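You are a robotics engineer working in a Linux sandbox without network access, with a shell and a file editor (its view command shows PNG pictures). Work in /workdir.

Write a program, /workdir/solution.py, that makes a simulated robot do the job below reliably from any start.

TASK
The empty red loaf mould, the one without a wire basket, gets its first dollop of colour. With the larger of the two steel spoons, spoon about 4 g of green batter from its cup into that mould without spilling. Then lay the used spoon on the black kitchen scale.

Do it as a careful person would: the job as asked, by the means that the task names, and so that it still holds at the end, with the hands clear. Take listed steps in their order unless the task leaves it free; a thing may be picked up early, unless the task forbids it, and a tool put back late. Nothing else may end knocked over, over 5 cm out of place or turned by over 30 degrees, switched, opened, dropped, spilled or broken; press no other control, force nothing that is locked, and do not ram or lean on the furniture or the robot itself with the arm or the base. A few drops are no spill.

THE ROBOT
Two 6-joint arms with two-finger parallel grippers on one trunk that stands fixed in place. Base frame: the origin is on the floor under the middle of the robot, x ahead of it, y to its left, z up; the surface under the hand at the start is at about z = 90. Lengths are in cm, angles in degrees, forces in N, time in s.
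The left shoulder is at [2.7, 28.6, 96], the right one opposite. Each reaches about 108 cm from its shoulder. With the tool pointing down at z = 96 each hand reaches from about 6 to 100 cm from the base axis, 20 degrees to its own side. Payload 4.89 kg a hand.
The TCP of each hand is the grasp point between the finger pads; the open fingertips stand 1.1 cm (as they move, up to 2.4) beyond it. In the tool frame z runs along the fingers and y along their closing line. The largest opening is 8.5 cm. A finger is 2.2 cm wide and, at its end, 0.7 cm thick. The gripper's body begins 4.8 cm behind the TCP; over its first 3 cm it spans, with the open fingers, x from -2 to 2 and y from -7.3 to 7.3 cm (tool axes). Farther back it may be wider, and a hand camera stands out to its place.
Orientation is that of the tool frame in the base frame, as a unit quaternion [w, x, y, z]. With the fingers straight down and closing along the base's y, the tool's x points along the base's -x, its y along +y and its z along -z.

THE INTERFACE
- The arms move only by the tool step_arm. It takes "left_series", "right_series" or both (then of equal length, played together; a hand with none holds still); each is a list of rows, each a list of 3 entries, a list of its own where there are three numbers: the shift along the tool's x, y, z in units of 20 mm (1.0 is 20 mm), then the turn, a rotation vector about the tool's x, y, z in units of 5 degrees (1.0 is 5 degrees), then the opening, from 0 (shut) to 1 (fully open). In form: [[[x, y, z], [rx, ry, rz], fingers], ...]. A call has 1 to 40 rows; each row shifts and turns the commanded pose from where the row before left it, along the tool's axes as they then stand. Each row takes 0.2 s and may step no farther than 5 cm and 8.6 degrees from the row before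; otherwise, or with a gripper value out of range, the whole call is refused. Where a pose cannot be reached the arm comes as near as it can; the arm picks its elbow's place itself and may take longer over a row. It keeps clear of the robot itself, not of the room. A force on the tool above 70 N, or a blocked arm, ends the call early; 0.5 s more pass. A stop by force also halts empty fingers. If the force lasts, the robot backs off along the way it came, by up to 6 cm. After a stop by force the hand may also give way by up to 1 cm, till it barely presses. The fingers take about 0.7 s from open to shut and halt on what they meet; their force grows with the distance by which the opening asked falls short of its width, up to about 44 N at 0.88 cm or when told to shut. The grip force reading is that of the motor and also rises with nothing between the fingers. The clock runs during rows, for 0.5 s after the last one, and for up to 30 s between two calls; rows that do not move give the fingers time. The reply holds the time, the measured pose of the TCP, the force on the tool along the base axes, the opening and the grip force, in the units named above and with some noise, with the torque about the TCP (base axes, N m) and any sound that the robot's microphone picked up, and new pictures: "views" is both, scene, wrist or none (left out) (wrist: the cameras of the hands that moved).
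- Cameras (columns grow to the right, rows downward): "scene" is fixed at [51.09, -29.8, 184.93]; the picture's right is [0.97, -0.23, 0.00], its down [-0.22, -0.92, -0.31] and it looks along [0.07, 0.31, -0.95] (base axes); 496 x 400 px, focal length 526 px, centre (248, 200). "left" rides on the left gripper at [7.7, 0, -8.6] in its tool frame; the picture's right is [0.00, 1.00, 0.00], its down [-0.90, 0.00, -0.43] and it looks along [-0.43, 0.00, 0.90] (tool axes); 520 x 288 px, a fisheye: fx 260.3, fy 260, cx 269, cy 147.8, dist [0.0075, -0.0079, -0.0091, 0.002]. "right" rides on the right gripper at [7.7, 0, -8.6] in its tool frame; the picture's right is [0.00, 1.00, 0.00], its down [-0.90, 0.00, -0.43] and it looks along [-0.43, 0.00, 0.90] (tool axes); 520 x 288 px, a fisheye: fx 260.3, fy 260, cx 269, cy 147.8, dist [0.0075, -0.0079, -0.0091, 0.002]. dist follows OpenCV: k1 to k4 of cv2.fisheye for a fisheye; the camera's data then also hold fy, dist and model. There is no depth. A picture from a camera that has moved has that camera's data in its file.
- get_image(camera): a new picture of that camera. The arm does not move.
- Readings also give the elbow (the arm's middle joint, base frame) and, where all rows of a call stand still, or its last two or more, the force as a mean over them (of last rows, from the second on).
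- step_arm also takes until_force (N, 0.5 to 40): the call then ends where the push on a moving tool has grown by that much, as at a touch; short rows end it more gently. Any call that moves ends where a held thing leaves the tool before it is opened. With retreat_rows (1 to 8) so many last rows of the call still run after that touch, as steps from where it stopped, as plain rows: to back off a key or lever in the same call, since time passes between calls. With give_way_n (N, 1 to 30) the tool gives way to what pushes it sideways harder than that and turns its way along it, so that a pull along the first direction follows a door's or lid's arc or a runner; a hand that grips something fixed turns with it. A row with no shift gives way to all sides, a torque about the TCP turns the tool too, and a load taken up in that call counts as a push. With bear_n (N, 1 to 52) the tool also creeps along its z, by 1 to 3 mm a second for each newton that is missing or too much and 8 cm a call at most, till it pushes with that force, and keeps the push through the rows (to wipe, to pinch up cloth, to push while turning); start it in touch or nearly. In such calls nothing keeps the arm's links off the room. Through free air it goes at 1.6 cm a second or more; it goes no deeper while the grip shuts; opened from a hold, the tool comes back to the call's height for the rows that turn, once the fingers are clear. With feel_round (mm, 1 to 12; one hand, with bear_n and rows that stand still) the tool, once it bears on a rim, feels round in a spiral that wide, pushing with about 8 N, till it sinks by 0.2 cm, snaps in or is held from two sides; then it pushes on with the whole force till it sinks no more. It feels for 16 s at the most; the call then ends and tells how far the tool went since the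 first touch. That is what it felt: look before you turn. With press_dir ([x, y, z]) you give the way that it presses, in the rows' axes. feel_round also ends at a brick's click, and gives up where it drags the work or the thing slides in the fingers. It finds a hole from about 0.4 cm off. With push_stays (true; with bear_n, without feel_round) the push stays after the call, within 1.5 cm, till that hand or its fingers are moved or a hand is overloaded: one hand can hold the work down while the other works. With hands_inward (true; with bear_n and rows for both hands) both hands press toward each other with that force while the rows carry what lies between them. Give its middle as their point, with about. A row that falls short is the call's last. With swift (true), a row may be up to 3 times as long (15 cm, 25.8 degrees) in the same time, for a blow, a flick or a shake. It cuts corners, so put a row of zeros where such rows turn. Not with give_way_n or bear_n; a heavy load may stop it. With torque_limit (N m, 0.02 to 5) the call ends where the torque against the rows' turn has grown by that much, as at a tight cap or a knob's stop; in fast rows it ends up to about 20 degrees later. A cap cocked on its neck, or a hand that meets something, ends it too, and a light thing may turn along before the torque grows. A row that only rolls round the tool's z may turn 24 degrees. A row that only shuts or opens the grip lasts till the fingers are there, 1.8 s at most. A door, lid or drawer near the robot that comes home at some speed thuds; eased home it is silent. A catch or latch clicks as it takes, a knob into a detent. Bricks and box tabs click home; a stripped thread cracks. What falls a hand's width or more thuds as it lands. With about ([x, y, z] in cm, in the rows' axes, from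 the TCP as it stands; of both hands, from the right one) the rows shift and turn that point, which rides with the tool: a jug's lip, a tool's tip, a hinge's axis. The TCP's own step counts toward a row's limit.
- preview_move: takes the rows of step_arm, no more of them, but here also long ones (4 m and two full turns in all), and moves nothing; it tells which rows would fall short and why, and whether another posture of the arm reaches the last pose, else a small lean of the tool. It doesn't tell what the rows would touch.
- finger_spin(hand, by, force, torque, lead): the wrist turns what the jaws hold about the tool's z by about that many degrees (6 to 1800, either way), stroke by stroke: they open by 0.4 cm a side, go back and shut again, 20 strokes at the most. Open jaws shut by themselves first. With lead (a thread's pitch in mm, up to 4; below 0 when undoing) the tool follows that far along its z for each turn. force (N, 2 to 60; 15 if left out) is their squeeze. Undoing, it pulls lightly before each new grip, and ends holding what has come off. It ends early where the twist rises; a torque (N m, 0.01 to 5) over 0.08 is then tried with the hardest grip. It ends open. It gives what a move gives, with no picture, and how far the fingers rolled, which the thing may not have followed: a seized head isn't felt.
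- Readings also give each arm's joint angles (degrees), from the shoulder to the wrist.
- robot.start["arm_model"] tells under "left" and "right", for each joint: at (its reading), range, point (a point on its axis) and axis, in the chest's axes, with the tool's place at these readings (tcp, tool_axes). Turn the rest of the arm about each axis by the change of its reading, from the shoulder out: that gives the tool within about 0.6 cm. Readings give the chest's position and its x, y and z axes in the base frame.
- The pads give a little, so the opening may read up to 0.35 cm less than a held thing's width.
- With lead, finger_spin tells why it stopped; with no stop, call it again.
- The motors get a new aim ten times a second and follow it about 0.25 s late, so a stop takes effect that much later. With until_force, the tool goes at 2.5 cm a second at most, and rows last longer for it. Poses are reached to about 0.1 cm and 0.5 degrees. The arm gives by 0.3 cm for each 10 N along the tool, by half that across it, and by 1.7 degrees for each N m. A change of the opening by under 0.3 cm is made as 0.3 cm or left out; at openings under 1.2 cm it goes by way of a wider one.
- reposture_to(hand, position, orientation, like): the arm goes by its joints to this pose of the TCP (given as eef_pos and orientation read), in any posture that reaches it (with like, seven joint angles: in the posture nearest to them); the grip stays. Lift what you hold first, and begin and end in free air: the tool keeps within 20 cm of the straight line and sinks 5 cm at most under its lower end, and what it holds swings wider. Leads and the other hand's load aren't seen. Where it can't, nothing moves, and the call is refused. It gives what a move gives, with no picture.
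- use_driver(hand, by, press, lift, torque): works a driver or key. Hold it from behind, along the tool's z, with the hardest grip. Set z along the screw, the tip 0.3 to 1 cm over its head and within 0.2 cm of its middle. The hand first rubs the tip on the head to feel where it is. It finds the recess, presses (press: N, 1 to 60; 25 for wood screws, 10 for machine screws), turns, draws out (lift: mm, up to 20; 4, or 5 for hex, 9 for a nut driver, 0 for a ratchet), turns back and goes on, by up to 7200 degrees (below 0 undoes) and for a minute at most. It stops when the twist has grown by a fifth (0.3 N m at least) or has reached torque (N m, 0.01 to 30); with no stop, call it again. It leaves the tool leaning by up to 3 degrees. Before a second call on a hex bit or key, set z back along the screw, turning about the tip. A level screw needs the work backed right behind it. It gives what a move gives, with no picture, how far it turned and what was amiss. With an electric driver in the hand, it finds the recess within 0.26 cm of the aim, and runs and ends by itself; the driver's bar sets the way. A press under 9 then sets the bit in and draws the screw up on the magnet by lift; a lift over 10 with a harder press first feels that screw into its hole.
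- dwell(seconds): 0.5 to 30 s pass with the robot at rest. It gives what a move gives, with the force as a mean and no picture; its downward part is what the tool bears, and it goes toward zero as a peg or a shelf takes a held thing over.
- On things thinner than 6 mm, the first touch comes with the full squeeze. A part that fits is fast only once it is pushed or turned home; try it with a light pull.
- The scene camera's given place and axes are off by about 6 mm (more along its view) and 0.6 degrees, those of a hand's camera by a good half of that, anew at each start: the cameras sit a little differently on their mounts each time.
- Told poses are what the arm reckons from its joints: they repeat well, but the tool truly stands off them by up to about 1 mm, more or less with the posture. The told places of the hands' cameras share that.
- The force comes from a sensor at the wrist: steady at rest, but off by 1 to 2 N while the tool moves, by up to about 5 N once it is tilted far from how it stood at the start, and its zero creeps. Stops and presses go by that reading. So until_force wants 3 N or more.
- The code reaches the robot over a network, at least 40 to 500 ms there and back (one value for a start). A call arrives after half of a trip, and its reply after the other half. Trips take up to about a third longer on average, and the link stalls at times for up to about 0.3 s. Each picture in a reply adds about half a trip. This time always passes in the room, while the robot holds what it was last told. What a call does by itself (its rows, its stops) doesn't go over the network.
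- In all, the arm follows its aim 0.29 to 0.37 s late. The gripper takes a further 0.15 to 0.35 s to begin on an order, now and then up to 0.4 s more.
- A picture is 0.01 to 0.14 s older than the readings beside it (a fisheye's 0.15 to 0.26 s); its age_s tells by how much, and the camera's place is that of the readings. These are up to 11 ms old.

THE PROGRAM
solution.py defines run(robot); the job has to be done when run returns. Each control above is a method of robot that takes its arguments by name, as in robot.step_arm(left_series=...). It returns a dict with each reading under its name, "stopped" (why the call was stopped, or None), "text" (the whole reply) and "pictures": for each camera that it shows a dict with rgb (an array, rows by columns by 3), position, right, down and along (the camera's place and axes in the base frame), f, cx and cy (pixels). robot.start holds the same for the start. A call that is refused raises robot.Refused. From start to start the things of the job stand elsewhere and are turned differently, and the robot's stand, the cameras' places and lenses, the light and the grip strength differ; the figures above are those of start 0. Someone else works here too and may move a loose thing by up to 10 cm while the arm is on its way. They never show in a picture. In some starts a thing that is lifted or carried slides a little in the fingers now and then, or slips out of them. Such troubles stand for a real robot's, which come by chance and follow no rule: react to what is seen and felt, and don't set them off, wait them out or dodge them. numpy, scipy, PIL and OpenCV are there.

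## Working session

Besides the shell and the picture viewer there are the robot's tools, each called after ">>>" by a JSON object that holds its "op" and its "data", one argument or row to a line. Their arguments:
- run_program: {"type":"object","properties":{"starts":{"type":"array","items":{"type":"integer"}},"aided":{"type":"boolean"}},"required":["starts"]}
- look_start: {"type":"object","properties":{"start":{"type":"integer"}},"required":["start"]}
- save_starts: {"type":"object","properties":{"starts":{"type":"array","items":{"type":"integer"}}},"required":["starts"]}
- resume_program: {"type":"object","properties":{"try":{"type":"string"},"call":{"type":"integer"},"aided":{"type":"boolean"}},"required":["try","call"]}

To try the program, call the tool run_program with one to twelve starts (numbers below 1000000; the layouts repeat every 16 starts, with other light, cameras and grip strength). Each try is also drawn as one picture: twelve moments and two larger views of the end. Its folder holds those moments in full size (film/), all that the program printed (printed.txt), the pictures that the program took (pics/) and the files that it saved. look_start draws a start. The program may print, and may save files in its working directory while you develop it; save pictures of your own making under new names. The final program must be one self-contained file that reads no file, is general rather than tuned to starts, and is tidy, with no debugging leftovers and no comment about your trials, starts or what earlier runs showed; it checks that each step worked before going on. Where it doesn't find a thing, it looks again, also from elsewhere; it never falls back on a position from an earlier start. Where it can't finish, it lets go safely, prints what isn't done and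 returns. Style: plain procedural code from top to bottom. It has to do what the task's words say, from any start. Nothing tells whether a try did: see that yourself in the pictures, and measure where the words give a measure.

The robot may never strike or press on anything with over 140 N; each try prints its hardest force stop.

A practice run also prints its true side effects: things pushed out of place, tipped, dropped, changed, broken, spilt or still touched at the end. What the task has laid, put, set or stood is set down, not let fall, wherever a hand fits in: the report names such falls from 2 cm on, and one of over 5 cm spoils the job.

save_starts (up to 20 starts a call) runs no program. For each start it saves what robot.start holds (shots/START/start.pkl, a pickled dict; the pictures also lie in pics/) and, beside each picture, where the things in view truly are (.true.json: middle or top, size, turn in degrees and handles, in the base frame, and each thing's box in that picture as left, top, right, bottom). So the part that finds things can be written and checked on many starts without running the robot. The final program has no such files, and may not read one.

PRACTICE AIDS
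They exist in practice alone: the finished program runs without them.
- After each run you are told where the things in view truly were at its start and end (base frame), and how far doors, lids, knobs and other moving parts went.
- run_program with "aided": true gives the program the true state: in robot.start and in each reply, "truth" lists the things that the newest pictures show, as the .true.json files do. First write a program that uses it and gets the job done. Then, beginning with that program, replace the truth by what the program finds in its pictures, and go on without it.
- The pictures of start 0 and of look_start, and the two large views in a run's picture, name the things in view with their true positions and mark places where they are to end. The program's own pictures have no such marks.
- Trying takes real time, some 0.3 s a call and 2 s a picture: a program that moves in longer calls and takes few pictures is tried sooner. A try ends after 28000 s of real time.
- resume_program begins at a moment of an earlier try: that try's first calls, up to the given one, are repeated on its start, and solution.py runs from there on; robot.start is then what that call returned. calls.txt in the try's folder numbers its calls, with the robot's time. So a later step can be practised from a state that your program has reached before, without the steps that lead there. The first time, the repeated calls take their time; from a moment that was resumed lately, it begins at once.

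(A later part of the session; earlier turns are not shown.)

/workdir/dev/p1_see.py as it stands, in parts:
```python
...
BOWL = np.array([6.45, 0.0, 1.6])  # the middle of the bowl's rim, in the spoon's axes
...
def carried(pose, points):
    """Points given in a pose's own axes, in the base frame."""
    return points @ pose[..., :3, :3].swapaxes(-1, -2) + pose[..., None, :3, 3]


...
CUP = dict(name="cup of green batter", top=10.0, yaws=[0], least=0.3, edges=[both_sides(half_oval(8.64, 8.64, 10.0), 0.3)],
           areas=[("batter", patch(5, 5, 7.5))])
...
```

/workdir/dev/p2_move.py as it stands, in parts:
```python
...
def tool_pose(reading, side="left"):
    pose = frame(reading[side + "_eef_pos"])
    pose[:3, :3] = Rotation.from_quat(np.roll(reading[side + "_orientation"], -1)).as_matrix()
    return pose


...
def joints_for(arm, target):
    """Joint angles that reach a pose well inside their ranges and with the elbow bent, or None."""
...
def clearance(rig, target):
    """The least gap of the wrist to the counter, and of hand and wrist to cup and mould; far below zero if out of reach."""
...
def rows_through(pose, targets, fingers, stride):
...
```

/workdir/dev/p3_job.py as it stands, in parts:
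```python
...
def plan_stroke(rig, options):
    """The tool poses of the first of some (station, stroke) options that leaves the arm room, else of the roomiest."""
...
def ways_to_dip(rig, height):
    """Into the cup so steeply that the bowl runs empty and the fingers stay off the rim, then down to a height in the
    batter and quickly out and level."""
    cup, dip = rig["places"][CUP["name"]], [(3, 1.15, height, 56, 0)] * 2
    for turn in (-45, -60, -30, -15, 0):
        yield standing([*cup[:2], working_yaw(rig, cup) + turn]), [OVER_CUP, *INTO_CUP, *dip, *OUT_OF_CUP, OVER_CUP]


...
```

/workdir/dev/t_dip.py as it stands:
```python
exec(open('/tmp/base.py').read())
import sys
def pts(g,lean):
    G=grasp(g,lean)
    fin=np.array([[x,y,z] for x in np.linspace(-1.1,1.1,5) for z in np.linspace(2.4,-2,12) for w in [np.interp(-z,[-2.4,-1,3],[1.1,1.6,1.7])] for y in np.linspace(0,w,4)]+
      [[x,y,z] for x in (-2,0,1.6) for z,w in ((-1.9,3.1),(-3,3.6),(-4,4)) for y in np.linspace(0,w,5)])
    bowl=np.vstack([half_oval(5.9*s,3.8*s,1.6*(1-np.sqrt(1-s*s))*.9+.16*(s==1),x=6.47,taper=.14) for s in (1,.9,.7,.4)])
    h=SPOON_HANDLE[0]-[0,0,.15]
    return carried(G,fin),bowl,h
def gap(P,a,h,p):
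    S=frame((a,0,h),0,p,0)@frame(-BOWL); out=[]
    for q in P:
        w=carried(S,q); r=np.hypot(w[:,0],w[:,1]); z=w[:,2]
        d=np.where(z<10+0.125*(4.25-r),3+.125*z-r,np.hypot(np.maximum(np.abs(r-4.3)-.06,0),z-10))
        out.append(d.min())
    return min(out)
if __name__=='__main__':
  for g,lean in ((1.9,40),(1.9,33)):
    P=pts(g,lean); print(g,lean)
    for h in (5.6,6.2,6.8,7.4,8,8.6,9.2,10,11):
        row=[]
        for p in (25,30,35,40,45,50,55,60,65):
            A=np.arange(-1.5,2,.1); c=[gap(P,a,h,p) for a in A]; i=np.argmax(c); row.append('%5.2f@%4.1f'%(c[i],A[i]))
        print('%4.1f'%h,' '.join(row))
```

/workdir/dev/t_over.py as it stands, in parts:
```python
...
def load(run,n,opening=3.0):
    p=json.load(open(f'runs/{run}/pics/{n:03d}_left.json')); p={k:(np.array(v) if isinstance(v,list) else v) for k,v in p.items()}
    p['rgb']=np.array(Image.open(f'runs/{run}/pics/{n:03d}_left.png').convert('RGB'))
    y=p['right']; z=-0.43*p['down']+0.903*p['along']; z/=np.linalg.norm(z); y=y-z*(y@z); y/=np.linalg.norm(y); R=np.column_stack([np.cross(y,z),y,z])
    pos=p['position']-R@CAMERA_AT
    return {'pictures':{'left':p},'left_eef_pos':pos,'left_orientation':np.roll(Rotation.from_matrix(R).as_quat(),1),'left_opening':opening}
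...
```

View /workdir/runs/036_start110/film.png

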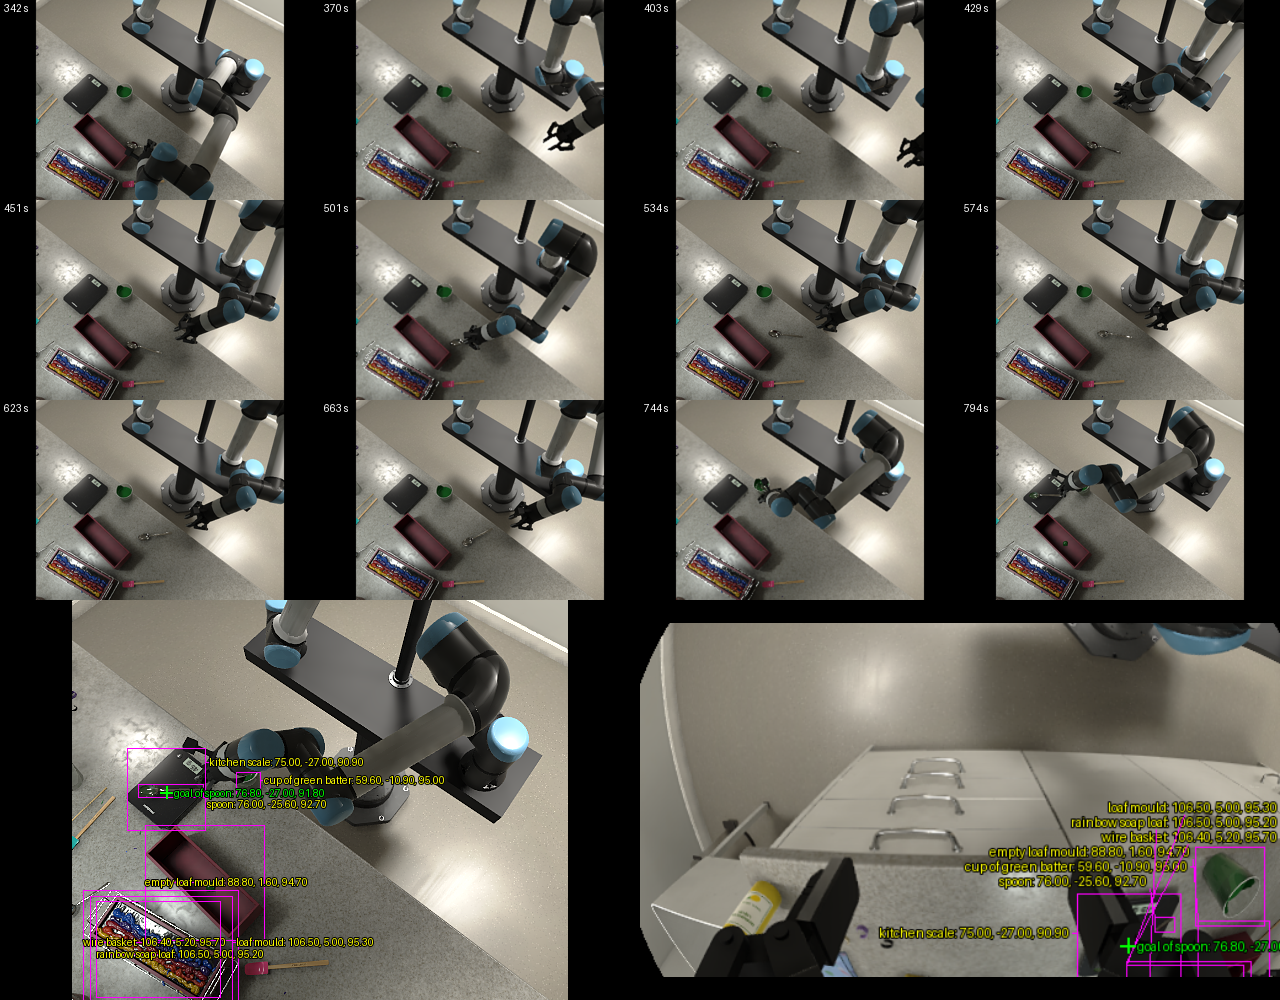

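```bash
cd /workdir; cut -c1-190 runs/036_start110/log.txt | tail -90
```

```text
find scene large spoon [ 71.78  16.9  302.84] 0.32 next 0.16 
find hand large spoon [ 71.84  16.81 302.03] 0.44 next 0.13 err [-0.06  0.51] 0.0 tilt 14
  t 525.0 [67.75 23.08 93.48] open 4.68 0.0 F [0.5, 0.7, 0.8] None
  t 527.2 [67.75 23.08 93.48] open 0.0 20.9 F [0.5, 0.8, 0.8] None
  t 529.1 [67.75 23.08 93.48] open 3.0 0.0 F [0.5, 0.8, 0.8] None
felt False
find hand large spoon [ 71.88  16.85 302.25] 0.46 next 0.12 err [-0.02  0.55] 0.3 tilt 14
near large spoon [ 71.95  16.4  302.7 ] 0.50 err [0.05 0.1 ] 0.7 tilt 14
  t 543.0 [72.68 15.27 92.31] open 3.0 0.0 F [-0.2, 0.2, 1.1] stopped in row 15 (left hand): the force on the tool changed
  t 546.0 [72.71 15.2  92.61] open 0.64 26.2 F [0.7, 0.3, 0.1] None
set_down [70.87 15.86 92.6 ] lean 0
  t 552.3 [70.88 15.83 97.38] open 3.0 0.1 F [0.2, 0.2, 0.6] None
find hand large spoon [ 68.94  20.25 302.74] 0.34 next 0.08 err [0.04 0.15] -0.3 tilt 17
  t 564.1 [64.66 26.54 93.54] open 4.68 0.1 F [0.3, 1.0, 1.1] None
  t 566.4 [64.66 26.55 93.54] open 0.0 21.6 F [0.5, 1.0, 0.9] None
  t 568.5 [64.66 26.55 93.54] open 3.0 0.1 F [0.4, 0.9, 0.9] None
felt False
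find hand large spoon [ 68.89  20.46 302.91] 0.44 next 0.10 err [-0.01  0.36] -0.1 tilt 17
near large spoon [ 68.75  20.4  299.97] 0.41 err [-0.15  0.3 ] -3.0 tilt 17
  t 582.3 [69.51 19.14 92.3 ] open 3.0 0.1 F [0.3, 0.1, 1.8] stopped in row 15 (left hand): the force on the tool changed
  t 585.4 [69.43 19.22 92.51] open 0.69 26.2 F [-0.1, 0.7, 0.2] None
set_down [69.88 19.47 92.6 ] lean 0
  t 593.5 [69.94 19.46 92.51] open 0.69 26.3 F [0.8, 1.0, 0.2] None
  t 595.6 [69.94 19.46 92.51] open 3.0 0.1 F [0.6, 0.9, 0.5] None
find hand large spoon [ 69.08  20.6  315.87] 0.36 next 0.11 err [-0.12  0.4 ] -0.1 tilt 17
near large spoon [ 69.01  20.3  317.6 ] 0.62 err [-0.19  0.1 ] 1.6 tilt 17
  t 609.5 [69.42 19.93 92.49] open 3.0 0.1 F [1.0, 0.6, 2.1] stopped in row 15 (left hand): the force on the tool changed
  t 612.6 [69.43 19.93 92.7 ] open 0.69 26.1 F [1.6, 1.1, 0.5] None
  t 617.5 [69.44 19.93 95.78] open 3.0 0.0 F [1.9, 0.8, -0.2] None
find hand large spoon [ 68.76  20.96 317.32] 0.38 next 0.10 err [-0.04  0.46] -0.7 tilt 2
  t 629.0 [63.15 25.97 93.57] open 4.68 0.1 F [1.2, 0.9, 0.9] None
  t 631.1 [63.15 25.97 93.57] open 0.0 20.2 F [1.3, 0.9, 0.9] None
  t 633.3 [63.15 25.97 93.57] open 3.0 0.0 F [1.2, 0.8, 0.9] None
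felt False
find hand large spoon [ 68.75  20.97 318.  ] 0.38 next 0.14 err [-0.05  0.47] 0.0 tilt 2
near large spoon [ 68.67  20.61 319.1 ] 0.73 err [-0.13  0.11] 1.1 tilt 2
  t 645.6 [69.07 20.3  92.47] open 3.0 0.1 F [1.0, 1.0, 1.4] stopped in row 15 (left hand): the force on the tool changed
  t 648.7 [69.04 20.31 92.69] open 0.69 26.4 F [1.5, 1.1, 0.5] None
  t 651.2 [69.03 20.16 95.77] open 0.69 26.5 F [1.2, 1.4, -0.2] None
hold t 651.2 True [0. 0. 0. 0. 0. 0.] 0.78 open 0.69 centre err [-0.2   0.12 -0.08] tilt 4 est 0
  t 656.7 [ 67.97  15.61 106.25] open 3.0 0.1 F [0.6, 1.4, 0.9] None
find hand large spoon [ 68.23  22.16 337.37] 0.36 next 0.14 err [-0.17  0.36] 0.4 tilt 2
find hand large spoon [ 68.28  22.24 336.88] 0.31 next 0.17 err [-0.12  0.44] -0.1 tilt 2
  t 669.3 [61.73 25.22 93.42] open 4.68 0.0 F [1.5, 1.4, 0.6] None
  t 671.6 [61.73 25.22 93.44] open 0.0 21.2 F [1.4, 1.6, 0.6] None
  t 673.8 [61.73 25.22 93.44] open 3.0 0.1 F [1.5, 1.5, 0.6] None
felt False
find hand large spoon [ 68.23  22.18 337.98] 0.29 next 0.18 err [-0.17  0.38] 1.0 tilt 2
near large spoon [ 68.28  21.92 337.62] 0.64 err [-0.12  0.12] 0.6 tilt 2
  t 686.9 [68.82 21.75 92.5 ] open 3.0 0.1 F [1.6, 1.2, 1.1] stopped in row 15 (left hand): the force on the tool changed
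  t 690.0 [68.8  21.76 92.76] open 0.64 25.8 F [1.9, 0.7, 0.4] None
  t 692.5 [68.73 21.69 95.73] open 0.64 26.1 F [1.5, 0.9, -0.3] None
hold t 692.5 True [0. 0. 0. 0. 0. 0.] 0.65 open 0.64 centre err [-0.09  0.09 -0.02] tilt 5 est 0
hold t 697.7 True [0. 0. 0. 0. 0. 0.] 0.71 open 0.64 centre err [ 0.06  0.07 -0.05] tilt 1 est 1
near cup of green batter [61.6  -6.81  0.  ] 0.89 err [-0.1   0.19] 0.0 tilt 0
hold t 705.4 True [0. 0. 0. 0. 0. 0.] 0.78 open 0.64 centre err [0.06 0.07 0.02] tilt 1 est 0
load 4.50 0.32
hold t 707.3 True [0. 0. 0. 0. 0. 0.] 0.76 open 0.64 centre err [0.08 0.1  0.03] tilt 1 est 0
near cup of green batter [61.57 -6.81  0.  ] 0.91 err [-0.13  0.19] 0.0 tilt 0
hold t 715.0 True [  0.05   0.04  -0.28   0.08   4.04 -13.88] 0.62 open 0.64 centre err [ 0.02  0.08 -0.16] tilt 0 est 14
load 7.60 0.76
hold t 717.8 True [  0.05   0.04  -0.28   0.08   4.04 -13.88] 0.77 open 0.64 centre err [ 0.05  0.03 -0.16] tilt 14 est 0
near cup of green batter [61.69 -6.39  0.  ] 0.42 err [0.99 1.71] 0.0 tilt 0
find hand cup of green batter [60.89 -7.63  0.  ] 0.75 next 0.14 err [0.19 0.47] 0.0 tilt 0
hold t 724.4 True [  0.05   0.04  -0.28   0.08   4.04 -13.88] 0.87 open 0.64 centre err [ 0.03  0.09 -0.15] tilt 14 est 0
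near cup of green batter [60.66 -7.81  0.  ] 0.89 err [-0.04  0.29] 0.0 tilt 0
hold t 732.2 True [  0.05   0.04  -0.28   0.08   4.04 -13.88] 0.73 open 0.64 centre err [-0.03  0.02 -0.14] tilt 14 est 0
load 1.10 0.21
hold t 734.2 True [ 0.04 -0.02 -0.11 -0.05  1.34 -1.72] 0.74 open 0.64 centre err [-0.02  0.05 -0.05] tilt 14 est 12
near cup of green batter [60.75 -8.07  0.  ] 0.90 err [0.05 0.03] 0.0 tilt 0
hold t 742.3 True [ 0.04 -0.02 -0.11 -0.05  1.34 -1.72] 0.64 open 0.64 centre err [ 0.04  0.1  -0.02] tilt 2 est 0
load 1.61 0.35
hold t 744.2 True [ 0.04 -0.02 -0.11 -0.05  1.34 -1.72] 0.64 open 0.64 centre err [ 0.04  0.09 -0.05] tilt 2 est 0
near cup of green batter [61.1  -9.11  0.  ] 0.31 err [1.5  1.79] 0.0 tilt 0
find hand cup of green batter [ 59.8  -10.38   0.  ] 0.67 next 0.14 err [0.2  0.52] 0.0 tilt 0
hold t 750.4 True [ 0.04 -0.02 -0.11 -0.05  1.34 -1.72] 0.79 open 0.64 centre err [ 0.01  0.1  -0.11] tilt 2 est 0
near cup of green batter [ 59.78 -10.71   0.  ] 0.89 err [0.18 0.19] 0.0 tilt 0
hold t 758.3 True [ 0.04 -0.02 -0.11 -0.05  1.34 -1.72] 0.78 open 0.64 centre err [ 0.06  0.07 -0.05] tilt 2 est 0
load 4.20 0.48
hold t 762.2 True [ 0.04 -0.02 -0.11 -0.05  1.34 -1.72] 0.72 open 0.64 centre err [-0.14  0.02 -0.08] tilt 2 est 0
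near empty mould [88.83  2.21 87.66] 0.60 err [0.03 0.61] 0.7 tilt 0
hold t 775.0 True [ 0.04 -0.02 -0.11 -0.05  1.34 -1.72] 0.62 open 0.64 centre err [-0.21  0.17  0.52] tilt 5 est 0
load 0.00 0.19
dollop True 777.0
hold t 780.5 True [ 0.04 -0.02 -0.11 -0.05  1.34 -1.72] 0.76 open 0.64 centre err [-0.15  0.16  0.51] tilt 5 est 0
near kitchen scale [ 75.08 -26.7    0.69] 0.87 err [0.08 0.3 ] 0.7 tilt 0
set_down [ 76.27 -25.98  95.04] lean 37
  t 787.2 [ 76.22 -26.06  95.37] open 0.64 26.1 F [1.5, 1.8, 0.7] None
  t 789.1 [ 76.22 -26.07  95.37] open 3.0 0.0 F [1.2, 1.8, 1.3] None
find hand large spoon [ 76.12 -25.29 310.64] 0.70 next 0.27 err [0.12 0.31] 0.6 tilt 0
```

```bash
cd /workdir; cat > dev/t_cupmove.py <<'E'
import sys, pickle, glob, numpy as np
np.set_printoptions(precision=2,suppress=True,linewidth=200)
for d in sorted(sum([glob.glob(f'runs/{r}_start*') for r in sys.argv[1:]],[])):
    out=[]; last=None
    for f in sorted(glob.glob(d+'/d*_near_batter.pkl')+glob.glob(d+'/d*_load.pkl'),key=lambda f:int(f.split('/d')[-1].split('_')[0])):
        rig=pickle.load(open(f,'rb')); t=next((t for t in rig['now'].get('truth') or [] if t['name']=='cup of green batter'),None)
        if not t: continue
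        c=np.array(t['centre'][:2])
        if 'load' in f and last is not None and not rig['tipped']: out.append(f"{c-last} e{rig['places']['cup of green batter'][:2]-last}")
        last=c
    print(d[5:],*out)
E
python3 dev/t_cupmove.py 02[1-8] 036
```

```text
021_start0 [0. 0.] e[ 0.14 -0.04] [0. 0.] e[ 0.14 -0.04] [0. 0.] e[0.17 0.01] [0. 0.] e[0.17 0.01] [ 0.4 -0.4] e[ 0.16 -0.04] [0. 0.] e[-0.24  0.36] [0. 0.] e[ 0.08 -0.02] [0. 0.] e[ 0.08 -0.02] [ 0.7 -1.4] e[ 0.13 -0.03] [0. 0.] e[-0.57  1.37]
021_start13 [ 1.1 -1.1] e[ 0.31 -0.35] [0. 0.] e[-0.79  0.75]
021_start19 [ 0.1 -0.1] e[-0.27 -0.06] [0. 0.] e[-0.37  0.04] [ 0.  -0.1] e[-0.23 -0.12] [0. 0.] e[-0.23 -0.02] [0. 0.] e[-0.23  0.01] [0. 0.] e[-0.23  0.01] [ 1.  -1.1] e[-0.08 -0.07] [0. 0.] e[-1.08  1.03] [0. 0.] e[-0.08 -0.07] [0. 0.] e[-0.08 -0.07]
021_start2 [ 0.  -0.1] e[0.14 0.02] [0. 0.] e[0.14 0.12] [0.1 0. ] e[0.17 0.05] [0. 0.] e[0.07 0.05] [ 0.4 -0.5] e[0.11 0.02] [0. 0.] e[-0.29  0.52] [0. 0.] e[0.12 0.02] [0. 0.] e[0.12 0.02] [ 0.6 -0.9] e[ 0.12 -0.  ] [0. 0.] e[-0.48  0.9 ]
021_start25 [0. 0.] e[ 0.18 -0.16] [0. 0.] e[ 0.18 -0.16] [0. 0.] e[ 0.15 -0.16] [0. 0.] e[ 0.15 -0.16] [0. 0.] e[ 0.27 -0.17] [0. 0.] e[ 0.27 -0.17] [ 0.1 -0.1] e[ 0.17 -0.22] [0. 0.] e[ 0.07 -0.12] [ 0.7 -2.1] e[ 0.24 -0.22] [0. 0.] e[-0.46  1.88]
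021_start3 [0. 0.] e[ 0.2 -0.1] [0. 0.] e[ 0.2 -0.1] [ 0.9 -1.3] e[ 0.18 -0.14] [0. 0.] e[-0.72  1.16] [0. 0.] e[ 0.2  -0.12] [0. 0.] e[ 0.2  -0.12] [0.1 0. ] e[ 0.18 -0.13] [0. 0.] e[ 0.08 -0.13] [ 0.  -0.1] e[ 0.14 -0.16] [0. 0.] e[ 0.14 -0.06]
022_start0 [ 0.  -0.1] e[ 0.16 -0.02] [ 0.  -0.1] e[0.16 0.08] [0. 0.] e[0.16 0.18] [ 0.1 -0.1] e[0.16 0.18] [0. 0.] e[0.06 0.28] [ 0.  -0.1] e[0.06 0.28] [0. 0.] e[0.06 0.38] [ 0.  -0.1] e[0.06 0.38] [0.1 0. ] e[0.06 0.48] [ 0.  -0.1] e[-0.04  0.48] [0. 0.] e[-0.04  0.58] [0. 0.] e[-0.04  0.58]
022_start13 [ 0.5 -0.7] e[ 0.34 -0.35] [0. 0.] e[-0.16  0.35] [0. 0.] e[-0.16  0.35] [0. 0.] e[-0.16  0.35] [0.1 0. ] e[-0.16  0.35] [0. 0.] e[-0.26  0.35] [ 0.  -0.1] e[-0.26  0.35] [0. 0.] e[-0.26  0.45] [0. 0.] e[-0.26  0.45] [0. 0.] e[-0.26  0.45] [-0.1  0.1] e[-0.26  0.45] [0. 0.] e[-0.16  0.35]
022_start25 [0. 0.] e[ 0.29 -0.19] [0. 0.] e[ 0.29 -0.19] [ 0.5 -3.9] e[ 0.29 -0.19] [0. 0.] e[-0.21  3.71] [0. 0.] e[-0.21  3.71] [0. 0.] e[-0.21  3.71] [0. 0.] e[-0.21  3.71] [0. 0.] e[-0.21  3.71] [0. 0.] e[-0.21  3.71] [ 0.  -0.1] e[-0.21  3.71] [0. 0.] e[-0.21  3.81] [0. 0.] e[-0.21  3.81]
022_start3 [ 0.3 -0.5] e[ 0.19 -0.09] [0. 0.] e[-0.11  0.41] [0. 0.] e[-0.11  0.41] [0.1 0. ] e[-0.11  0.41] [ 0.  -0.1] e[-0.21  0.41] [0. 0.] e[-0.21  0.51] [0. 0.] e[-0.21  0.51] [0. 0.] e[-0.21  0.51] [0. 0.] e[-0.21  0.51] [0. 0.] e[-0.21  0.51] [0. 0.] e[-0.21  0.51] [0. 0.] e[-0.21  0.51]
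023_start13 [0. 0.] e[ 0.36 -0.36] [0. 0.] e[ 0.36 -0.36] [0. 0.] e[ 0.36 -0.36] [0. 0.] e[ 0.36 -0.36] [0. 0.] e[ 0.36 -0.36] [0. 0.] e[ 0.36 -0.36] [0. 0.] e[ 0.36 -0.36] [0. 0.] e[ 0.36 -0.36] [ 0.1 -0.1] e[ 0.36 -0.36]
023_start19 [0. 0.] e[-0.27 -0.09] [0. 0.] e[-0.27 -0.09] [0. 0.] e[-0.27 -0.09] [0. 0.] e[-0.27 -0.09] [0. 0.] e[-0.27 -0.09] [0. 0.] e[-0.27 -0.09] [0. 0.] e[-0.27 -0.09] [0. 0.] e[-0.27 -0.09] [0. 0.] e[-0.27 -0.09]
023_start25 [0. 0.] e[ 0.28 -0.17] [0. 0.] e[ 0.28 -0.17] [0. 0.] e[ 0.28 -0.17] [0. 0.] e[ 0.28 -0.17] [0. 0.] e[ 0.28 -0.17] [0. 0.] e[ 0.28 -0.17] [0. 0.] e[ 0.28 -0.17] [0. 0.] e[ 0.28 -0.17] [0. 0.] e[ 0.28 -0.17]
023_start3 [0. 0.] e[ 0.18 -0.09] [0. 0.] e[ 0.18 -0.09] [0. 0.] e[ 0.18 -0.09] [0. 0.] e[ 0.18 -0.09] [0. 0.] e[ 0.18 -0.09] [0. 0.] e[ 0.18 -0.09] [0. 0.] e[ 0.18 -0.09] [0. 0.] e[ 0.18 -0.09] [0. 0.] e[ 0.18 -0.09]
024_start1 [0. 0.] e[0.17 0.18] [0.1 0. ] e[0.15 0.14]
024_start10 [0. 0.] e[-0.2  -0.06] [0. 0.] e[-0.14 -0.02]
024_start12 [ 0.1 -0.1] e[ 0.19 -0.3 ]
024_start15 [ 0.1 -0.1] e[0.18 0.02]
024_start17 [0. 0.] e[0.19 0.32] [0. 0.] e[0.05 0.18]
024_start20 [0. 0.] e[ 0.22 -0.19] [0. 0.] e[ 0.22 -0.22]
024_start22 [0. 0.] e[-0.03  0.14] [0. 0.] e[-0.03  0.13]
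024_start23 [0. 0.] e[-0.04  0.02] [ 2.2 -2.7] e[-0.07  0.04]
024_start26 [0. 0.] e[-0.15  0.15]
024_start28 [0. 0.] e[0.04 0.01] [0. 0.] e[ 0.16 -0.06] [0.1 0. ] e[ 0.17 -0.03]
024_start4 [0. 0.] e[ 0.57 -0.05]
024_start6 [0. 0.] e[ 0.11 -0.  ]
025_start23
026_start23
027_start23
028_start0 [0. 0.] e[-0.03 -0.14] [ 0.4 -1.4] e[0.12 0.  ] [0. 0.] e[ 0.05 -0.14] [0. 0.] e[ 0.04 -0.14] [ 0.4 -1.5] e[ 0.18 -0.06] [ 0.  -0.1] e[-0.05 -0.14] [0. 0.] e[-0.05 -0.07] [0. 0.] e[0.08 0.04] [0. 0.] e[ 0.   -0.18] [0. 0.] e[-0.01 -0.15] [ 0.4 -1.1] e[ 0.12 -0.01] [ 0.  -0.1] e[ 0.02 -0.04]
028_start13 [0. 0.] e[ 0.01 -0.29] [0. 0.] e[ 0.3  -0.38] [0. 0.] e[ 0.03 -0.35] [0. 0.] e[ 0.01 -0.32] [ 1.  -1.1] e[ 0.27 -0.27] [0. 0.] e[ 0.03 -0.32] [0. 0.] e[ 0.01 -0.3 ] [ 0.1 -0.1] e[ 0.21 -0.27] [0. 0.] e[-0.03 -0.32] [ 0.  -0.1] e[-0.02 -0.28] [ 0.8 -1.3] e[ 0.15 -0.26] [0. 0.] e[-0.33  0.13]
028_start19 [0. 0.] e[-0.2  -0.06] [0. 0.] e[-0.29 -0.06] [0. 0.] e[-0.22 -0.05] [0. 0.] e[-0.21 -0.04] [0. 0.] e[-0.1  -0.11] [0. 0.] e[-0.22 -0.04] [0. 0.] e[-0.23 -0.03] [0. 0.] e[-0.25 -0.1 ] [0. 0.] e[-0.21 -0.04] [0. 0.] e[-0.2  -0.04] [0. 0.] e[-0.23 -0.09] [0. 0.] e[-0.2  -0.04]
028_start23 [0. 0.] e[-0.04  0.06] [ 0.  -0.1] e[-0.08  0.04] [ 0.  -0.1] e[-0.03  0.09] [0. 0.] e[-0.07  0.15] [0. 0.] e[-0.04  0.05] [ 0.  -0.1] e[ 0.03 -0.07] [0. 0.] e[-0.06  0.11] [0. 0.] e[-0.14  0.2 ]
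028_start25 [0. 0.] e[ 0.06 -0.15] [0. 0.] e[ 0.3  -0.19] [0. 0.] e[ 0.09 -0.13] [0. 0.] e[ 0.07 -0.18] [0. 0.] e[ 0.18 -0.13] [0. 0.] e[ 0.07 -0.14] [0. 0.] e[ 0.05 -0.18] [0. 0.] e[ 0.32 -0.19] [0. 0.] e[ 0.08 -0.21] [0. 0.] e[ 0.07 -0.22] [0. 0.] e[ 0.29 -0.23] [0. 0.] e[ 0.09 -0.17]
028_start3 [0. 0.] e[ 0.08 -0.14] [ 0.1 -0.1] e[ 0.19 -0.1 ] [0. 0.] e[ 0.05 -0.07] [0. 0.] e[ 0.05 -0.06] [ 0.3 -0.4] e[ 0.14 -0.06] [0. 0.] e[ 0.1  -0.09] [0. 0.] e[ 0.12 -0.1 ] [ 2.2 -2.1] e[ 0.2  -0.09] [0. 0.] e[ 0.03 -0.14] [0. 0.] e[ 0.14 -0.29] [ 0.  -0.1] e[ 0.13 -0.11] [0. 0.] e[ 0.06 -0.11]
036_start110 [0. 0.] e[-0.1   0.19] [-1.  -1.1] e[-0.13  0.19] [0. 0.] e[-0.04  0.29] [-1.1 -2.8] e[0.05 0.03] [0. 0.] e[0.18 0.19]
```

```bash
cd /workdir; ls runs/036_start110/film | head -20; ls runs/036_start110/*.pkl | tail -32; cat dev/mont.py; sed -n 1,80p dev/t_dip2.py
```

```text
00_342s.png
01_370s.png
02_403s.png
03_429s.png
04_451s.png
05_501s.png
06_534s.png
07_574s.png
08_623s.png
09_663s.png
10_744s.png
11_794s.png
runs/036_start110/d45_hold.pkl
runs/036_start110/d46_load.pkl
runs/036_start110/d47_hold.pkl
runs/036_start110/d48_near_batter.pkl
runs/036_start110/d49_hold.pkl
runs/036_start110/d50_load.pkl
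runs/036_start110/d51_hold.pkl
runs/036_start110/d52_near_batter.pkl
runs/036_start110/d53_find_batter.pkl
runs/036_start110/d54_hold.pkl
runs/036_start110/d55_near_batter.pkl
runs/036_start110/d56_hold.pkl
runs/036_start110/d57_load.pkl
runs/036_start110/d58_hold.pkl
runs/036_start110/d59_near_batter.pkl
runs/036_start110/d60_hold.pkl
runs/036_start110/d61_load.pkl
runs/036_start110/d62_hold.pkl
runs/036_start110/d63_near_batter.pkl
runs/036_start110/d64_find_batter.pkl
runs/036_start110/d65_hold.pkl
runs/036_start110/d66_near_batter.pkl
runs/036_start110/d67_hold.pkl
runs/036_start110/d68_load.pkl
runs/036_start110/d69_hold.pkl
runs/036_start110/d70_near_mould.pkl
runs/036_start110/d71_hold.pkl
runs/036_start110/d72_load.pkl
runs/036_start110/d73_dollop.pkl
runs/036_start110/d74_hold.pkl
runs/036_start110/d75_near_scale.pkl
runs/036_start110/d76_find_spoon.pkl
import sys
from PIL import Image, ImageDraw
# usage: mont.py out cols scale files...
out, cols, sc = sys.argv[1], int(sys.argv[2]), float(sys.argv[3])
ims = [Image.open(f).convert('RGB') for f in sys.argv[4:]]
w = int(max(i.width for i in ims) * sc); h = int(max(i.height for i in ims) * sc)
W = Image.new('RGB', (w * cols, h * ((len(ims) + cols - 1) // cols)))
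for k, (i, f) in enumerate(zip(ims, sys.argv[4:])):
    i = i.resize((int(i.width * sc), int(i.height * sc)), Image.BICUBIC)
    ImageDraw.Draw(i).text((5, 5), '/'.join(f.split('/')[-3::2]), fill=(255, 255, 0))
    W.paste(i, ((k % cols) * w, (k // cols) * h))
W.save(out)
exec(open('/tmp/base.py').read())
exec(open('dev/t_dip.py').read().split("if __name__")[0].split("import sys")[1])
def pts2(g,lean,up):
    P=pts(g,lean); return P[0]+[0,0,up],P[1],P[2]
for g,lean,up in ((2.1,40,0),(2.1,40,.5),(2.1,25,0.5),(2.1,55,.3),(1.4,40,0),(1.4,40,.4),(0.7,40,0),(0.7,40,0.3),(0,40,0),(-1,40,0),(-2,40,0),(-4,40,0)):
    P=pts2(g,lean,up); row=[]
    for h in (5.0,5.6,6.2,6.8,7.4,8,8.6,9.2):
        for p in range(10,75):
            A=np.arange(-1.5,2,.1); c=[gap(P,a,h,p) for a in A]; i=np.argmax(c)
            if c[i]>0.3: row.append('%d@%4.1f'%(p,A[i])); break
        else: row.append('-------')
    print(g,lean,up,' '.join(row))
```

```bash
cd /workdir; diff runs/028_start3/solution.py old/v4/solution.py | grep -v '^---' | cut -c1-220 | grep -n -i -E "dip|cup|stroke|INTO|OUT_OF" | head -50; tail -30 runs/028_start3/solution.py; cat runs/028_start3/printed.txt; cat dev/t_dip.py
```

```text
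55:< INTO_CUP = [(7, -0.4, 13.5, 45, 0), (4, 0.15, 9.3, 51, 0), (2, 0.9, 7.5, 52, 0)]
56:< OUT_OF_CUP = [(1, 0.8, 7.8, 48, 0), (1, 0.1, 8.8, 42, 0), (3, -0.5, 11.2, 21, 0)]
57:> INTO_CUP = [(7, -0.3, 13.5, 48, 0), (4, 0.6, 9.3, 56, 0), (4, 0.6, 9.3, 56, 0)]
58:> OUT_OF_CUP = [(1, 0.95, 7.7, 52, 0), (1, 0.3, 8.8, 45, 0), (4, -0.5, 11.4, 17, 0)]
60:<     """Of some (station, stroke) options the first that leaves the arm room, else the roomiest, as tool poses for each key."""
61:>     """The tool poses of the first of some (station, stroke) options that leaves the arm room, else of the roomiest."""
68:<         travel(rig, plan_stroke(rig, options(rig, *settings))[0][0], look=True)
69:>         travel(rig, plan_stroke(rig, options(rig, *settings))[0], look=True)
71:<     """Steeply into the cup, so that the bowl runs empty, then down to a height in the batter and quickly out and level."""
72:<     cup, dip = rig["places"][CUP["name"]], [(3, 1.0, height, 50, 0)] * 2
74:>     """Into the cup so steeply that the bowl runs empty and the fingers stay off the rim, then down to a height in the
76:>     cup, dip = rig["places"][CUP["name"]], [(3, 1.15, height, 56, 0)] * 2
82:<         start, tilt, enter, *dip = hover_over(rig, CUP, ways_to_dip, height)
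85:<         move(rig, sum(dip, []), look=True)
86:>         move(rig, hover_over(rig, CUP, ways_to_dip, height), look=True)
104:< np.set_printoptions(precision=2, suppress=True, linewidth=200)
105:< _N = {'large spoon': 'spoon', 'cup of green batter': 'cup of green batter', 'empty mould': 'empty loaf mould', 'kitchen scale': 'kitchen scale'}
115:<     per = 360 if thing["name"] == "large spoon" else 1 if thing is CUP else 90
175:<             cup = rig["places"][CUP["name"]]
177:<                 yield standing([*cup[:2], working_yaw(rig, cup) + turn]), [OVER_CUP, *keys, OVER_CUP]
178:<         if i: move(rig, sum(plan_stroke(rig, options(rig, EMPTY)), []))
179:<         legs = hover_over(rig, CUP, options, EXP[v][0])
180:<         c0 = np.array(_truth(rig, "cup of green batter")["centre"][:2])
182:<         d = np.linalg.norm(np.array(_truth(rig, "cup of green batter")["centre"][:2]) - c0)
189:<             for thing in (SCALE, MOULD, CUP):


def K(*keys): return [(n, a, h, p, 0) for n, a, h, p in keys]
EMPTY = K((8, 0, 13.5, 56), (10, 0, 13.5, 56))
EXP = dict(
    A=[K((7, -0.2, 11.5, 45), (3, 0.3, 8.4, 53), (5, 0.3, 8.4, 53), (2, 0.9, 7.5, 52), (3, 1, 6.7, 50), (3, 1, 6.7, 50), (1, 0.8, 7.8, 48), (1, 0.1, 8.8, 42), (3, -0.5, 11.2, 21))],
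    B=[K((7, -0.3, 13.5, 48), (4, 0.6, 9.3, 56), (4, 0.6, 9.3, 56), (3, 1.15, 6.4, 56), (3, 1.15, 6.4, 56), (1, 0.95, 7.7, 52), (1, 0.3, 8.8, 45), (4, -0.5, 11.4, 17))])
def scoop(rig):
    for i in range(12):
        v = "BAB"[i % 3]
        def options(rig, keys):
            cup = rig["places"][CUP["name"]]
            for turn in (0, -15, 12, -30, -45, -60) if v == 'A' else (-45, -30, -60, -15, 0):
                yield standing([*cup[:2], working_yaw(rig, cup) + turn]), [OVER_CUP, *keys, OVER_CUP]
        if i: move(rig, sum(plan_stroke(rig, options(rig, EMPTY)), []))
        legs = hover_over(rig, CUP, options, EXP[v][0])
        c0 = np.array(_truth(rig, "cup of green batter")["centre"][:2])
        move(rig, sum(legs, []), look=True)
        d = np.linalg.norm(np.array(_truth(rig, "cup of green batter")["centre"][:2]) - c0)
        measure_hold(rig); _dump(rig, "load"); print(v + "%.1f" % _ml(rig) + ("!%.1f" % d if d > 0.25 else ""), end=" ")
def run(robot):
    rig = set_up(robot)
    for attempt in range(5):
        try:
            if attempt: back_off(rig)
            for thing in (SCALE, MOULD, CUP):
                if thing["name"] not in rig["places"]: locate(rig, thing)
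            if rig["hold"] is None: take_spoon(rig)
            scoop(rig); return
        except Setback as s: print(s)
B3.8 A3.1 B3.9 B4.1 A2.4!0.5 B4.1 B3.7 A0.7!3.0 B4.3 B4.3 A2.8 B4.3 exec(open('/tmp/base.py').read())
import sys
def pts(g,lean):
    G=grasp(g,lean)
    fin=np.array([[x,y,z] for x in np.linspace(-1.1,1.1,5) for z in np.linspace(2.4,-2,12) for w in [np.interp(-z,[-2.4,-1,3],[1.1,1.6,1.7])] for y in np.linspace(0,w,4)]+
      [[x,y,z] for x in (-2,0,1.6) for z,w in ((-1.9,3.1),(-3,3.6),(-4,4)) for y in np.linspace(0,w,5)])
    bowl=np.vstack([half_oval(5.9*s,3.8*s,1.6*(1-np.sqrt(1-s*s))*.9+.16*(s==1),x=6.47,taper=.14) for s in (1,.9,.7,.4)])
    h=SPOON_HANDLE[0]-[0,0,.15]
    return carried(G,fin),bowl,h
def gap(P,a,h,p):
    S=frame((a,0,h),0,p,0)@frame(-BOWL); out=[]
    for q in P:
        w=carried(S,q); r=np.hypot(w[:,0],w[:,1]); z=w[:,2]
        d=np.where(z<10+0.125*(4.25-r),3+.125*z-r,np.hypot(np.maximum(np.abs(r-4.3)-.06,0),z-10))
        out.append(d.min())
    return min(out)
if __name__=='__main__':
  for g,lean in ((1.9,40),(1.9,33)):
    P=pts(g,lean); print(g,lean)
    for h in (5.6,6.2,6.8,7.4,8,8.6,9.2,10,11):
        row=[]
        for p in (25,30,35,40,45,50,55,60,65):
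            A=np.arange(-1.5,2,.1); c=[gap(P,a,h,p) for a in A]; i=np.argmax(c); row.append('%5.2f@%4.1f'%(c[i],A[i]))
        print('%4.1f'%h,' '.join(row))
```

```bash
cd /workdir; cat dev/p1_see.py dev/p2_move.py dev/p3_job.py > /tmp/base.py; cat > dev/t_push.py <<'E'
import pickle, glob, sys
exec(open('/workdir/dev/t_dip.py').read().split("if __name__")[0])
np.set_printoptions(precision=2,suppress=True,linewidth=200)
for f,h in (('036_start110/d48_near_batter',6.6),('036_start110/d59_near_batter',6.6),('036_start110/d66_near_batter',6.2)):
    rig=pickle.load(open(f'runs/{f}.pkl','rb')); T={t['name']:t for t in rig['now']['truth']}
    print(f, T['spoon'], T['cup of green batter']['centre'], rig['now']['left_joint angles'])
    path=plan_stroke(rig,ways_to_dip(rig,h)); 
    rows=rows_through(tool_pose(rig['now']),path,0,4.0); print(len(path),len(rows))
    for p in path:
        S=p@rig['hold']; j=joints_for(rig['arm'],p)
        print('  ',carried(S,BOWL[None])[0]-[*rig['places'][CUP['name']][:2],90],'yaw %.0f'%np.degrees(np.arctan2(S[1,0],S[0,0])),j, '%.1f'%clearance(rig,p))
    break
E
python3 dev/t_push.py; python3 dev/mont.py v/a.png 3 1.0 $(ls runs/036_start110/pics/*left.png | tail -21 | head -15)
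```

```text
036_start110/d48_near_batter {'name': 'spoon', 'centre': [64.1, -0.2, 104.6], 'size': [18.9, 3.9, 1.8], 'yaw': -111.0, 'tilt': 1, 'foot_top_z': [103.6, 105.7], 'handles': [[65.1, 2.3, 104.7]]} [61.7, -7.0, 95.0] [12.8, 27.8, 0.0, 72.9, 93.7, 50.7, 79.1]
31 31
   [ 0.29  0.75 15.3 ] yaw -111 [12.69 27.85 72.92 93.62 50.53 78.84] 4.4
   [ 0.26  0.68 15.04] yaw -111 [14.83 27.62 70.82 94.24 57.09 82.3 ] 4.7
   [ 0.24  0.61 14.79] yaw -111 [17.18 27.64 68.62 94.28 63.71 85.45] 5.0
   [ 0.21  0.55 14.53] yaw -111 [19.75 28.18 65.98 93.63 70.56 88.37] 5.2
   [ 0.19  0.48 14.27] yaw -111 [22.44 29.04 63.22 92.54 77.41 91.19] 5.5
   [ 0.16  0.41 14.01] yaw -111 [25.22 30.22 60.36 90.99 84.29 93.96] 5.7
   [ 0.13  0.35 13.76] yaw -111 [28.03 31.81 57.27 88.95 91.13 96.75] 5.9
   [ 0.11  0.28 13.5 ] yaw -111 [30.82 33.7  54.08 86.45 97.89 99.63] 6.1
   [ 0.03  0.07 12.45] yaw -111 [ 31.78  34.39  54.43  86.98  99.83 100.66] 5.2
   [-0.05 -0.14 11.4 ] yaw -111 [ 32.73  35.13  54.71  87.43 101.75 101.7 ] 4.3
   [-0.14 -0.35 10.35] yaw -111 [ 33.67  35.93  54.92  87.79 103.66 102.75] 3.5
   [-0.22 -0.56  9.3 ] yaw -111 [ 34.6   36.79  55.06  88.08 105.56 103.83] 2.8
   [-0.22 -0.56  9.3 ] yaw -111 [ 34.6   36.79  55.06  88.08 105.56 103.83] 2.8
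   [-0.22 -0.56  9.3 ] yaw -111 [ 34.6   36.79  55.06  88.08 105.56 103.83] 2.8
   [-0.22 -0.56  9.3 ] yaw -111 [ 34.6   36.79  55.06  88.08 105.56 103.83] 2.8
   [-0.22 -0.56  9.3 ] yaw -111 [ 34.6   36.79  55.06  88.08 105.56 103.83] 2.8
   [-0.28 -0.73  8.4 ] yaw -111 [ 34.74  36.97  56.07  89.23 105.55 103.97] 2.2
   [-0.35 -0.9   7.5 ] yaw -111 [ 34.87  37.19  57.02  90.36 105.54 104.11] 1.7
   [-0.42 -1.07  6.6 ] yaw -111 [ 35.01  37.43  57.94  91.47 105.53 104.25] 1.4
   [-0.42 -1.07  6.6 ] yaw -111 [ 35.01  37.43  57.94  91.47 105.53 104.25] 1.4
   [-0.42 -1.07  6.6 ] yaw -111 [ 35.01  37.43  57.94  91.47 105.53 104.25] 1.4
   [-0.42 -1.07  6.6 ] yaw -111 [ 35.01  37.43  57.94  91.47 105.53 104.25] 1.4
   [-0.34 -0.89  7.7 ] yaw -111 [ 33.34  35.86  58.9   92.22 101.73 102.32] 1.5
   [-0.11 -0.28  8.8 ] yaw -111 [30.1  33.39 61.65 94.27 94.94 98.85] 1.4
   [-0.04 -0.09  9.45] yaw -111 [27.15 31.61 64.3  96.12 88.01 95.87] 1.4
   [ 0.04  0.09 10.1 ] yaw -111 [24.19 30.19 66.79 97.45 81.   92.95] 1.5
   [ 0.11  0.28 10.75] yaw -111 [21.28 29.17 69.08 98.27 73.97 90.01] 1.7
   [ 0.18  0.47 11.4 ] yaw -111 [18.5  28.51 71.21 98.55 67.   86.97] 1.9
   [ 0.22  0.56 12.7 ] yaw -111 [16.42 28.13 71.83 97.3  61.44 84.46] 2.7
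   [ 0.25  0.65 14.  ] yaw -111 [14.47 27.9  72.43 95.69 55.94 81.77] 3.6
   [ 0.29  0.75 15.3 ] yaw -111 [12.69 27.85 72.92 93.62 50.53 78.84] 4.4
```

View /workdir/v/a.png

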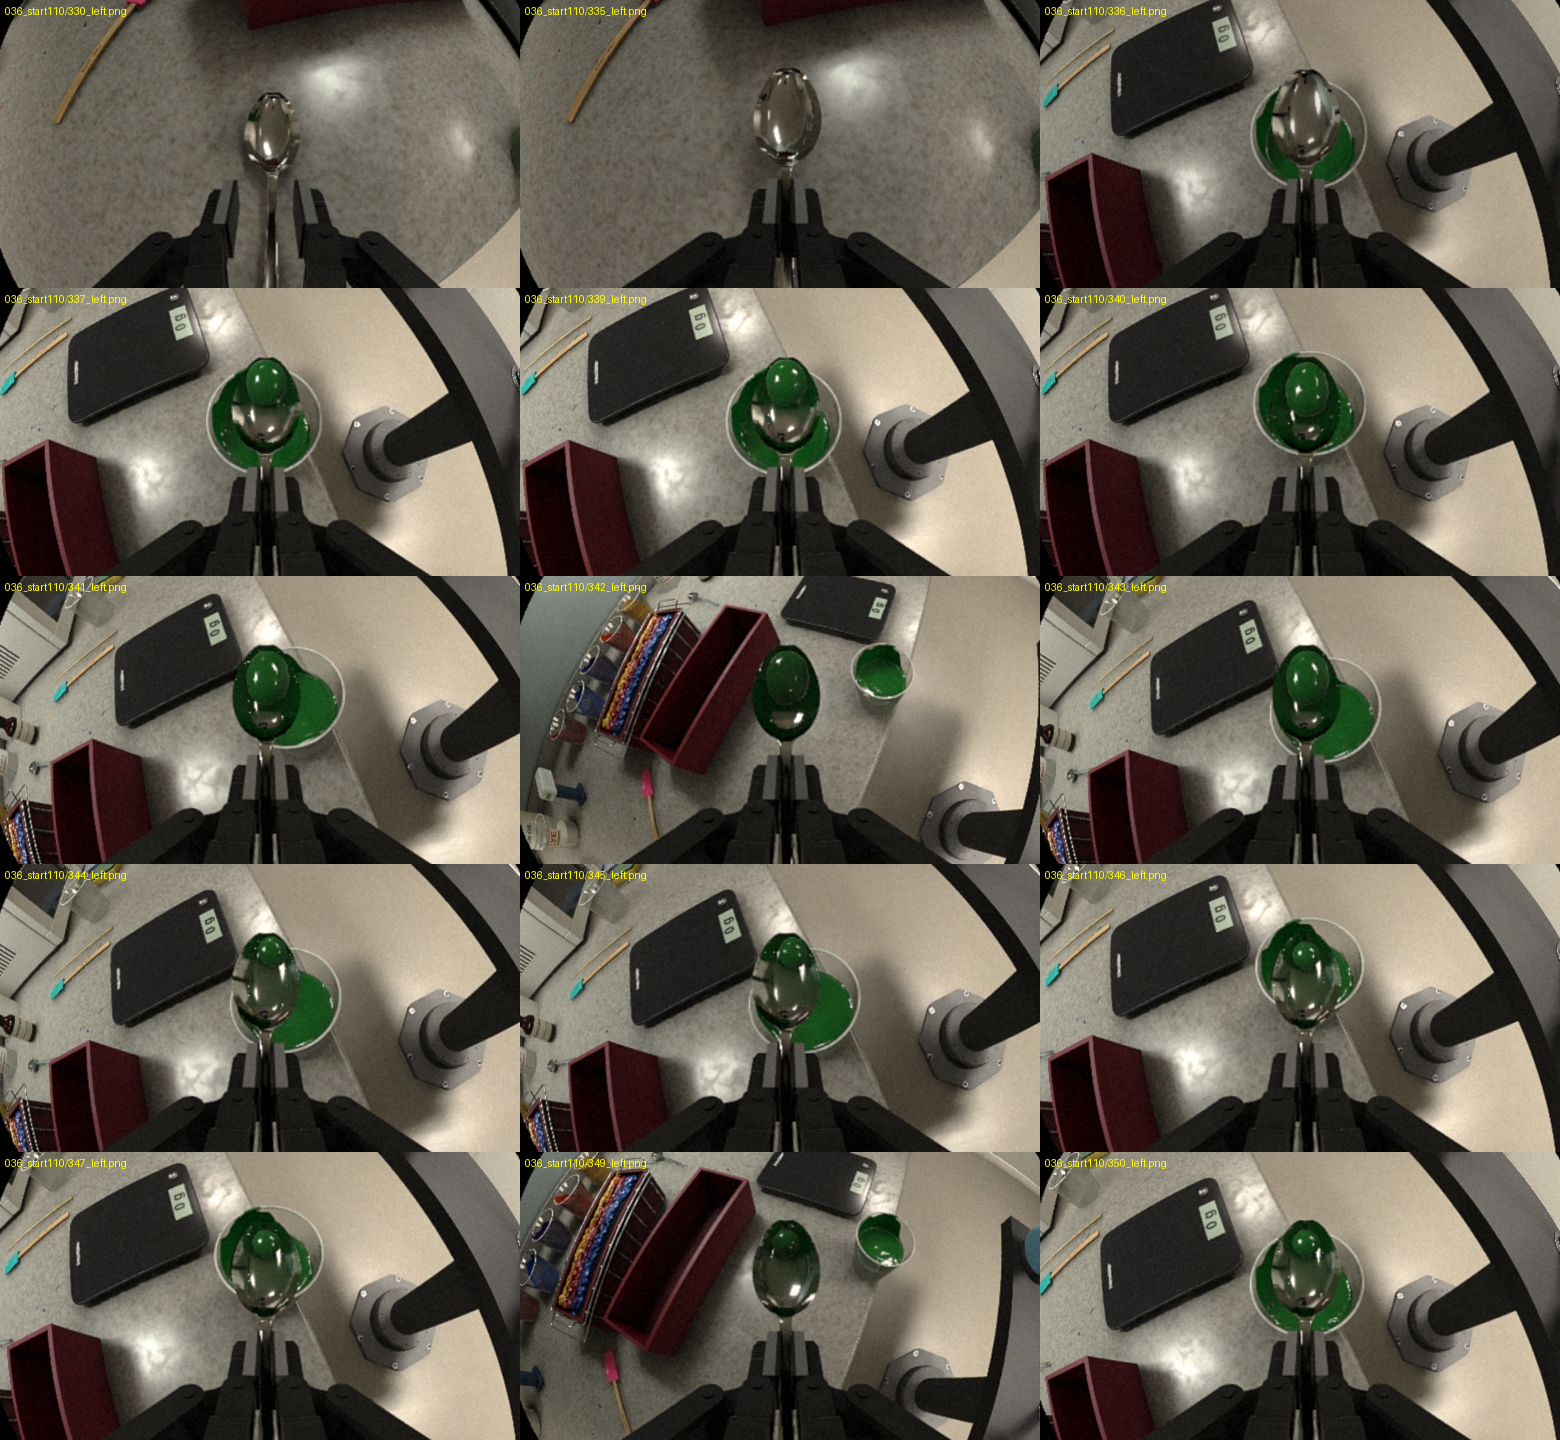

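```bash
cd /workdir; for r in 025 026 027; do echo == $r; cat runs/${r}_start23/printed.txt | cut -c1-200 | head -60; done; tail -32 runs/027_start23/solution.py; for s in 0 13 19 23 25 3; do cat runs/028_start$s/printed.txt; echo; done
```

```text
== 025
162.3 [68.0, -6.69, 104.62] [0.8, -0.2, -0.7] {'name': 'cup of green batter', 'centre': [69.3, -9.2, 95.0], 'size': [8.8, 8.6, 10.0], 'yaw': 135.0, 'tilt': 0, 'foot_top_z': [90.0, 100.0]} {'name': 'sp
== 026
16 166.8 [66.3, -3.16, 106.46] [ 66.29  -3.15 106.45] [0.2, 1.1, 0.3] [69.3, -9.2, 95.0] ([65.9, -2.4, 103.6], 8)
== 027
166.9 [66.33, -3.12, 106.42]
            back_off(rig)
            if rig["hold"] is not None:
                put_away(rig)
                return put_away is lay_on_scale
        except (Setback, Unfinished, rig["robot"].Refused) as trouble:
            print("While letting go:", trouble)
    return False


def run(robot):
    rig = set_up(robot)
    for attempt in range(20):
        try:
            if attempt:
                back_off(rig)
            work(rig)
            print("The batter is in the mould and the spoon lies on the scale.")
            return
        except (Setback, robot.Refused) as setback:
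            print("Setback:", setback)
        except Unfinished as reason:
            print("Giving up:", reason)
            break
    laid = let_go(rig)
    if not rig["served"]:
        print("Not done: spooning the batter into the mould.")
    if not laid:
        print("Not done: laying the spoon on the scale.")


def run(robot):
    print(robot.start["t"], robot.start["left_eef_pos"])
B4.5 A2.3!1.5 B5.2 B5.1 A2.4!1.6 B4.5 B5.3 A4.1 B5.5 B5.2 A3.0!1.2 B4.6 
the spoon is no longer where it was seen
B3.8 A3.0 B4.3 B4.5 A1.6!1.5 B4.5 B4.2 A3.7 B4.7 B3.1 A2.7!1.5 B4.4 
B2.3 A3.6 B4.1 B4.6 A3.8 B4.4 B2.7 A4.1 B4.7 B4.5 A3.8 B4.5 
the spoon is no longer where it was seen
B4.1 A5.1 B3.8 B3.1 A5.1 B4.4 B5.6 A4.3 the spoon has slipped out of the fingers
Traceback (most recent call last):
  File "solution.py", line 947, in run
    if rig["hold"] is None: take_spoon(rig)
                            ~~~~~~~~~~^^^^^
  File "solution.py", line 649, in take_spoon
    ways = list(islice(ways_to_grip(rig, locate(rig, SPOON)), rig["grasps_tried"] + 1))
                                         ~~~~~~^^^^^^^^^^^^
  File "solution.py", line 500, in locate
    raise Unfinished(f"the {thing['name']} was not found")
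<run_path>.Unfinished: the large spoon was not found

B3.8 A2.9 B3.8 B4.1 A3.2 B4.0 B4.3 A3.0 B4.1 B4.0 A3.2 B4.1 
B3.8 A3.1 B3.9 B4.1 A2.4!0.5 B4.1 B3.7 A0.7!3.0 B4.3 B4.3 A2.8 B4.3 
```

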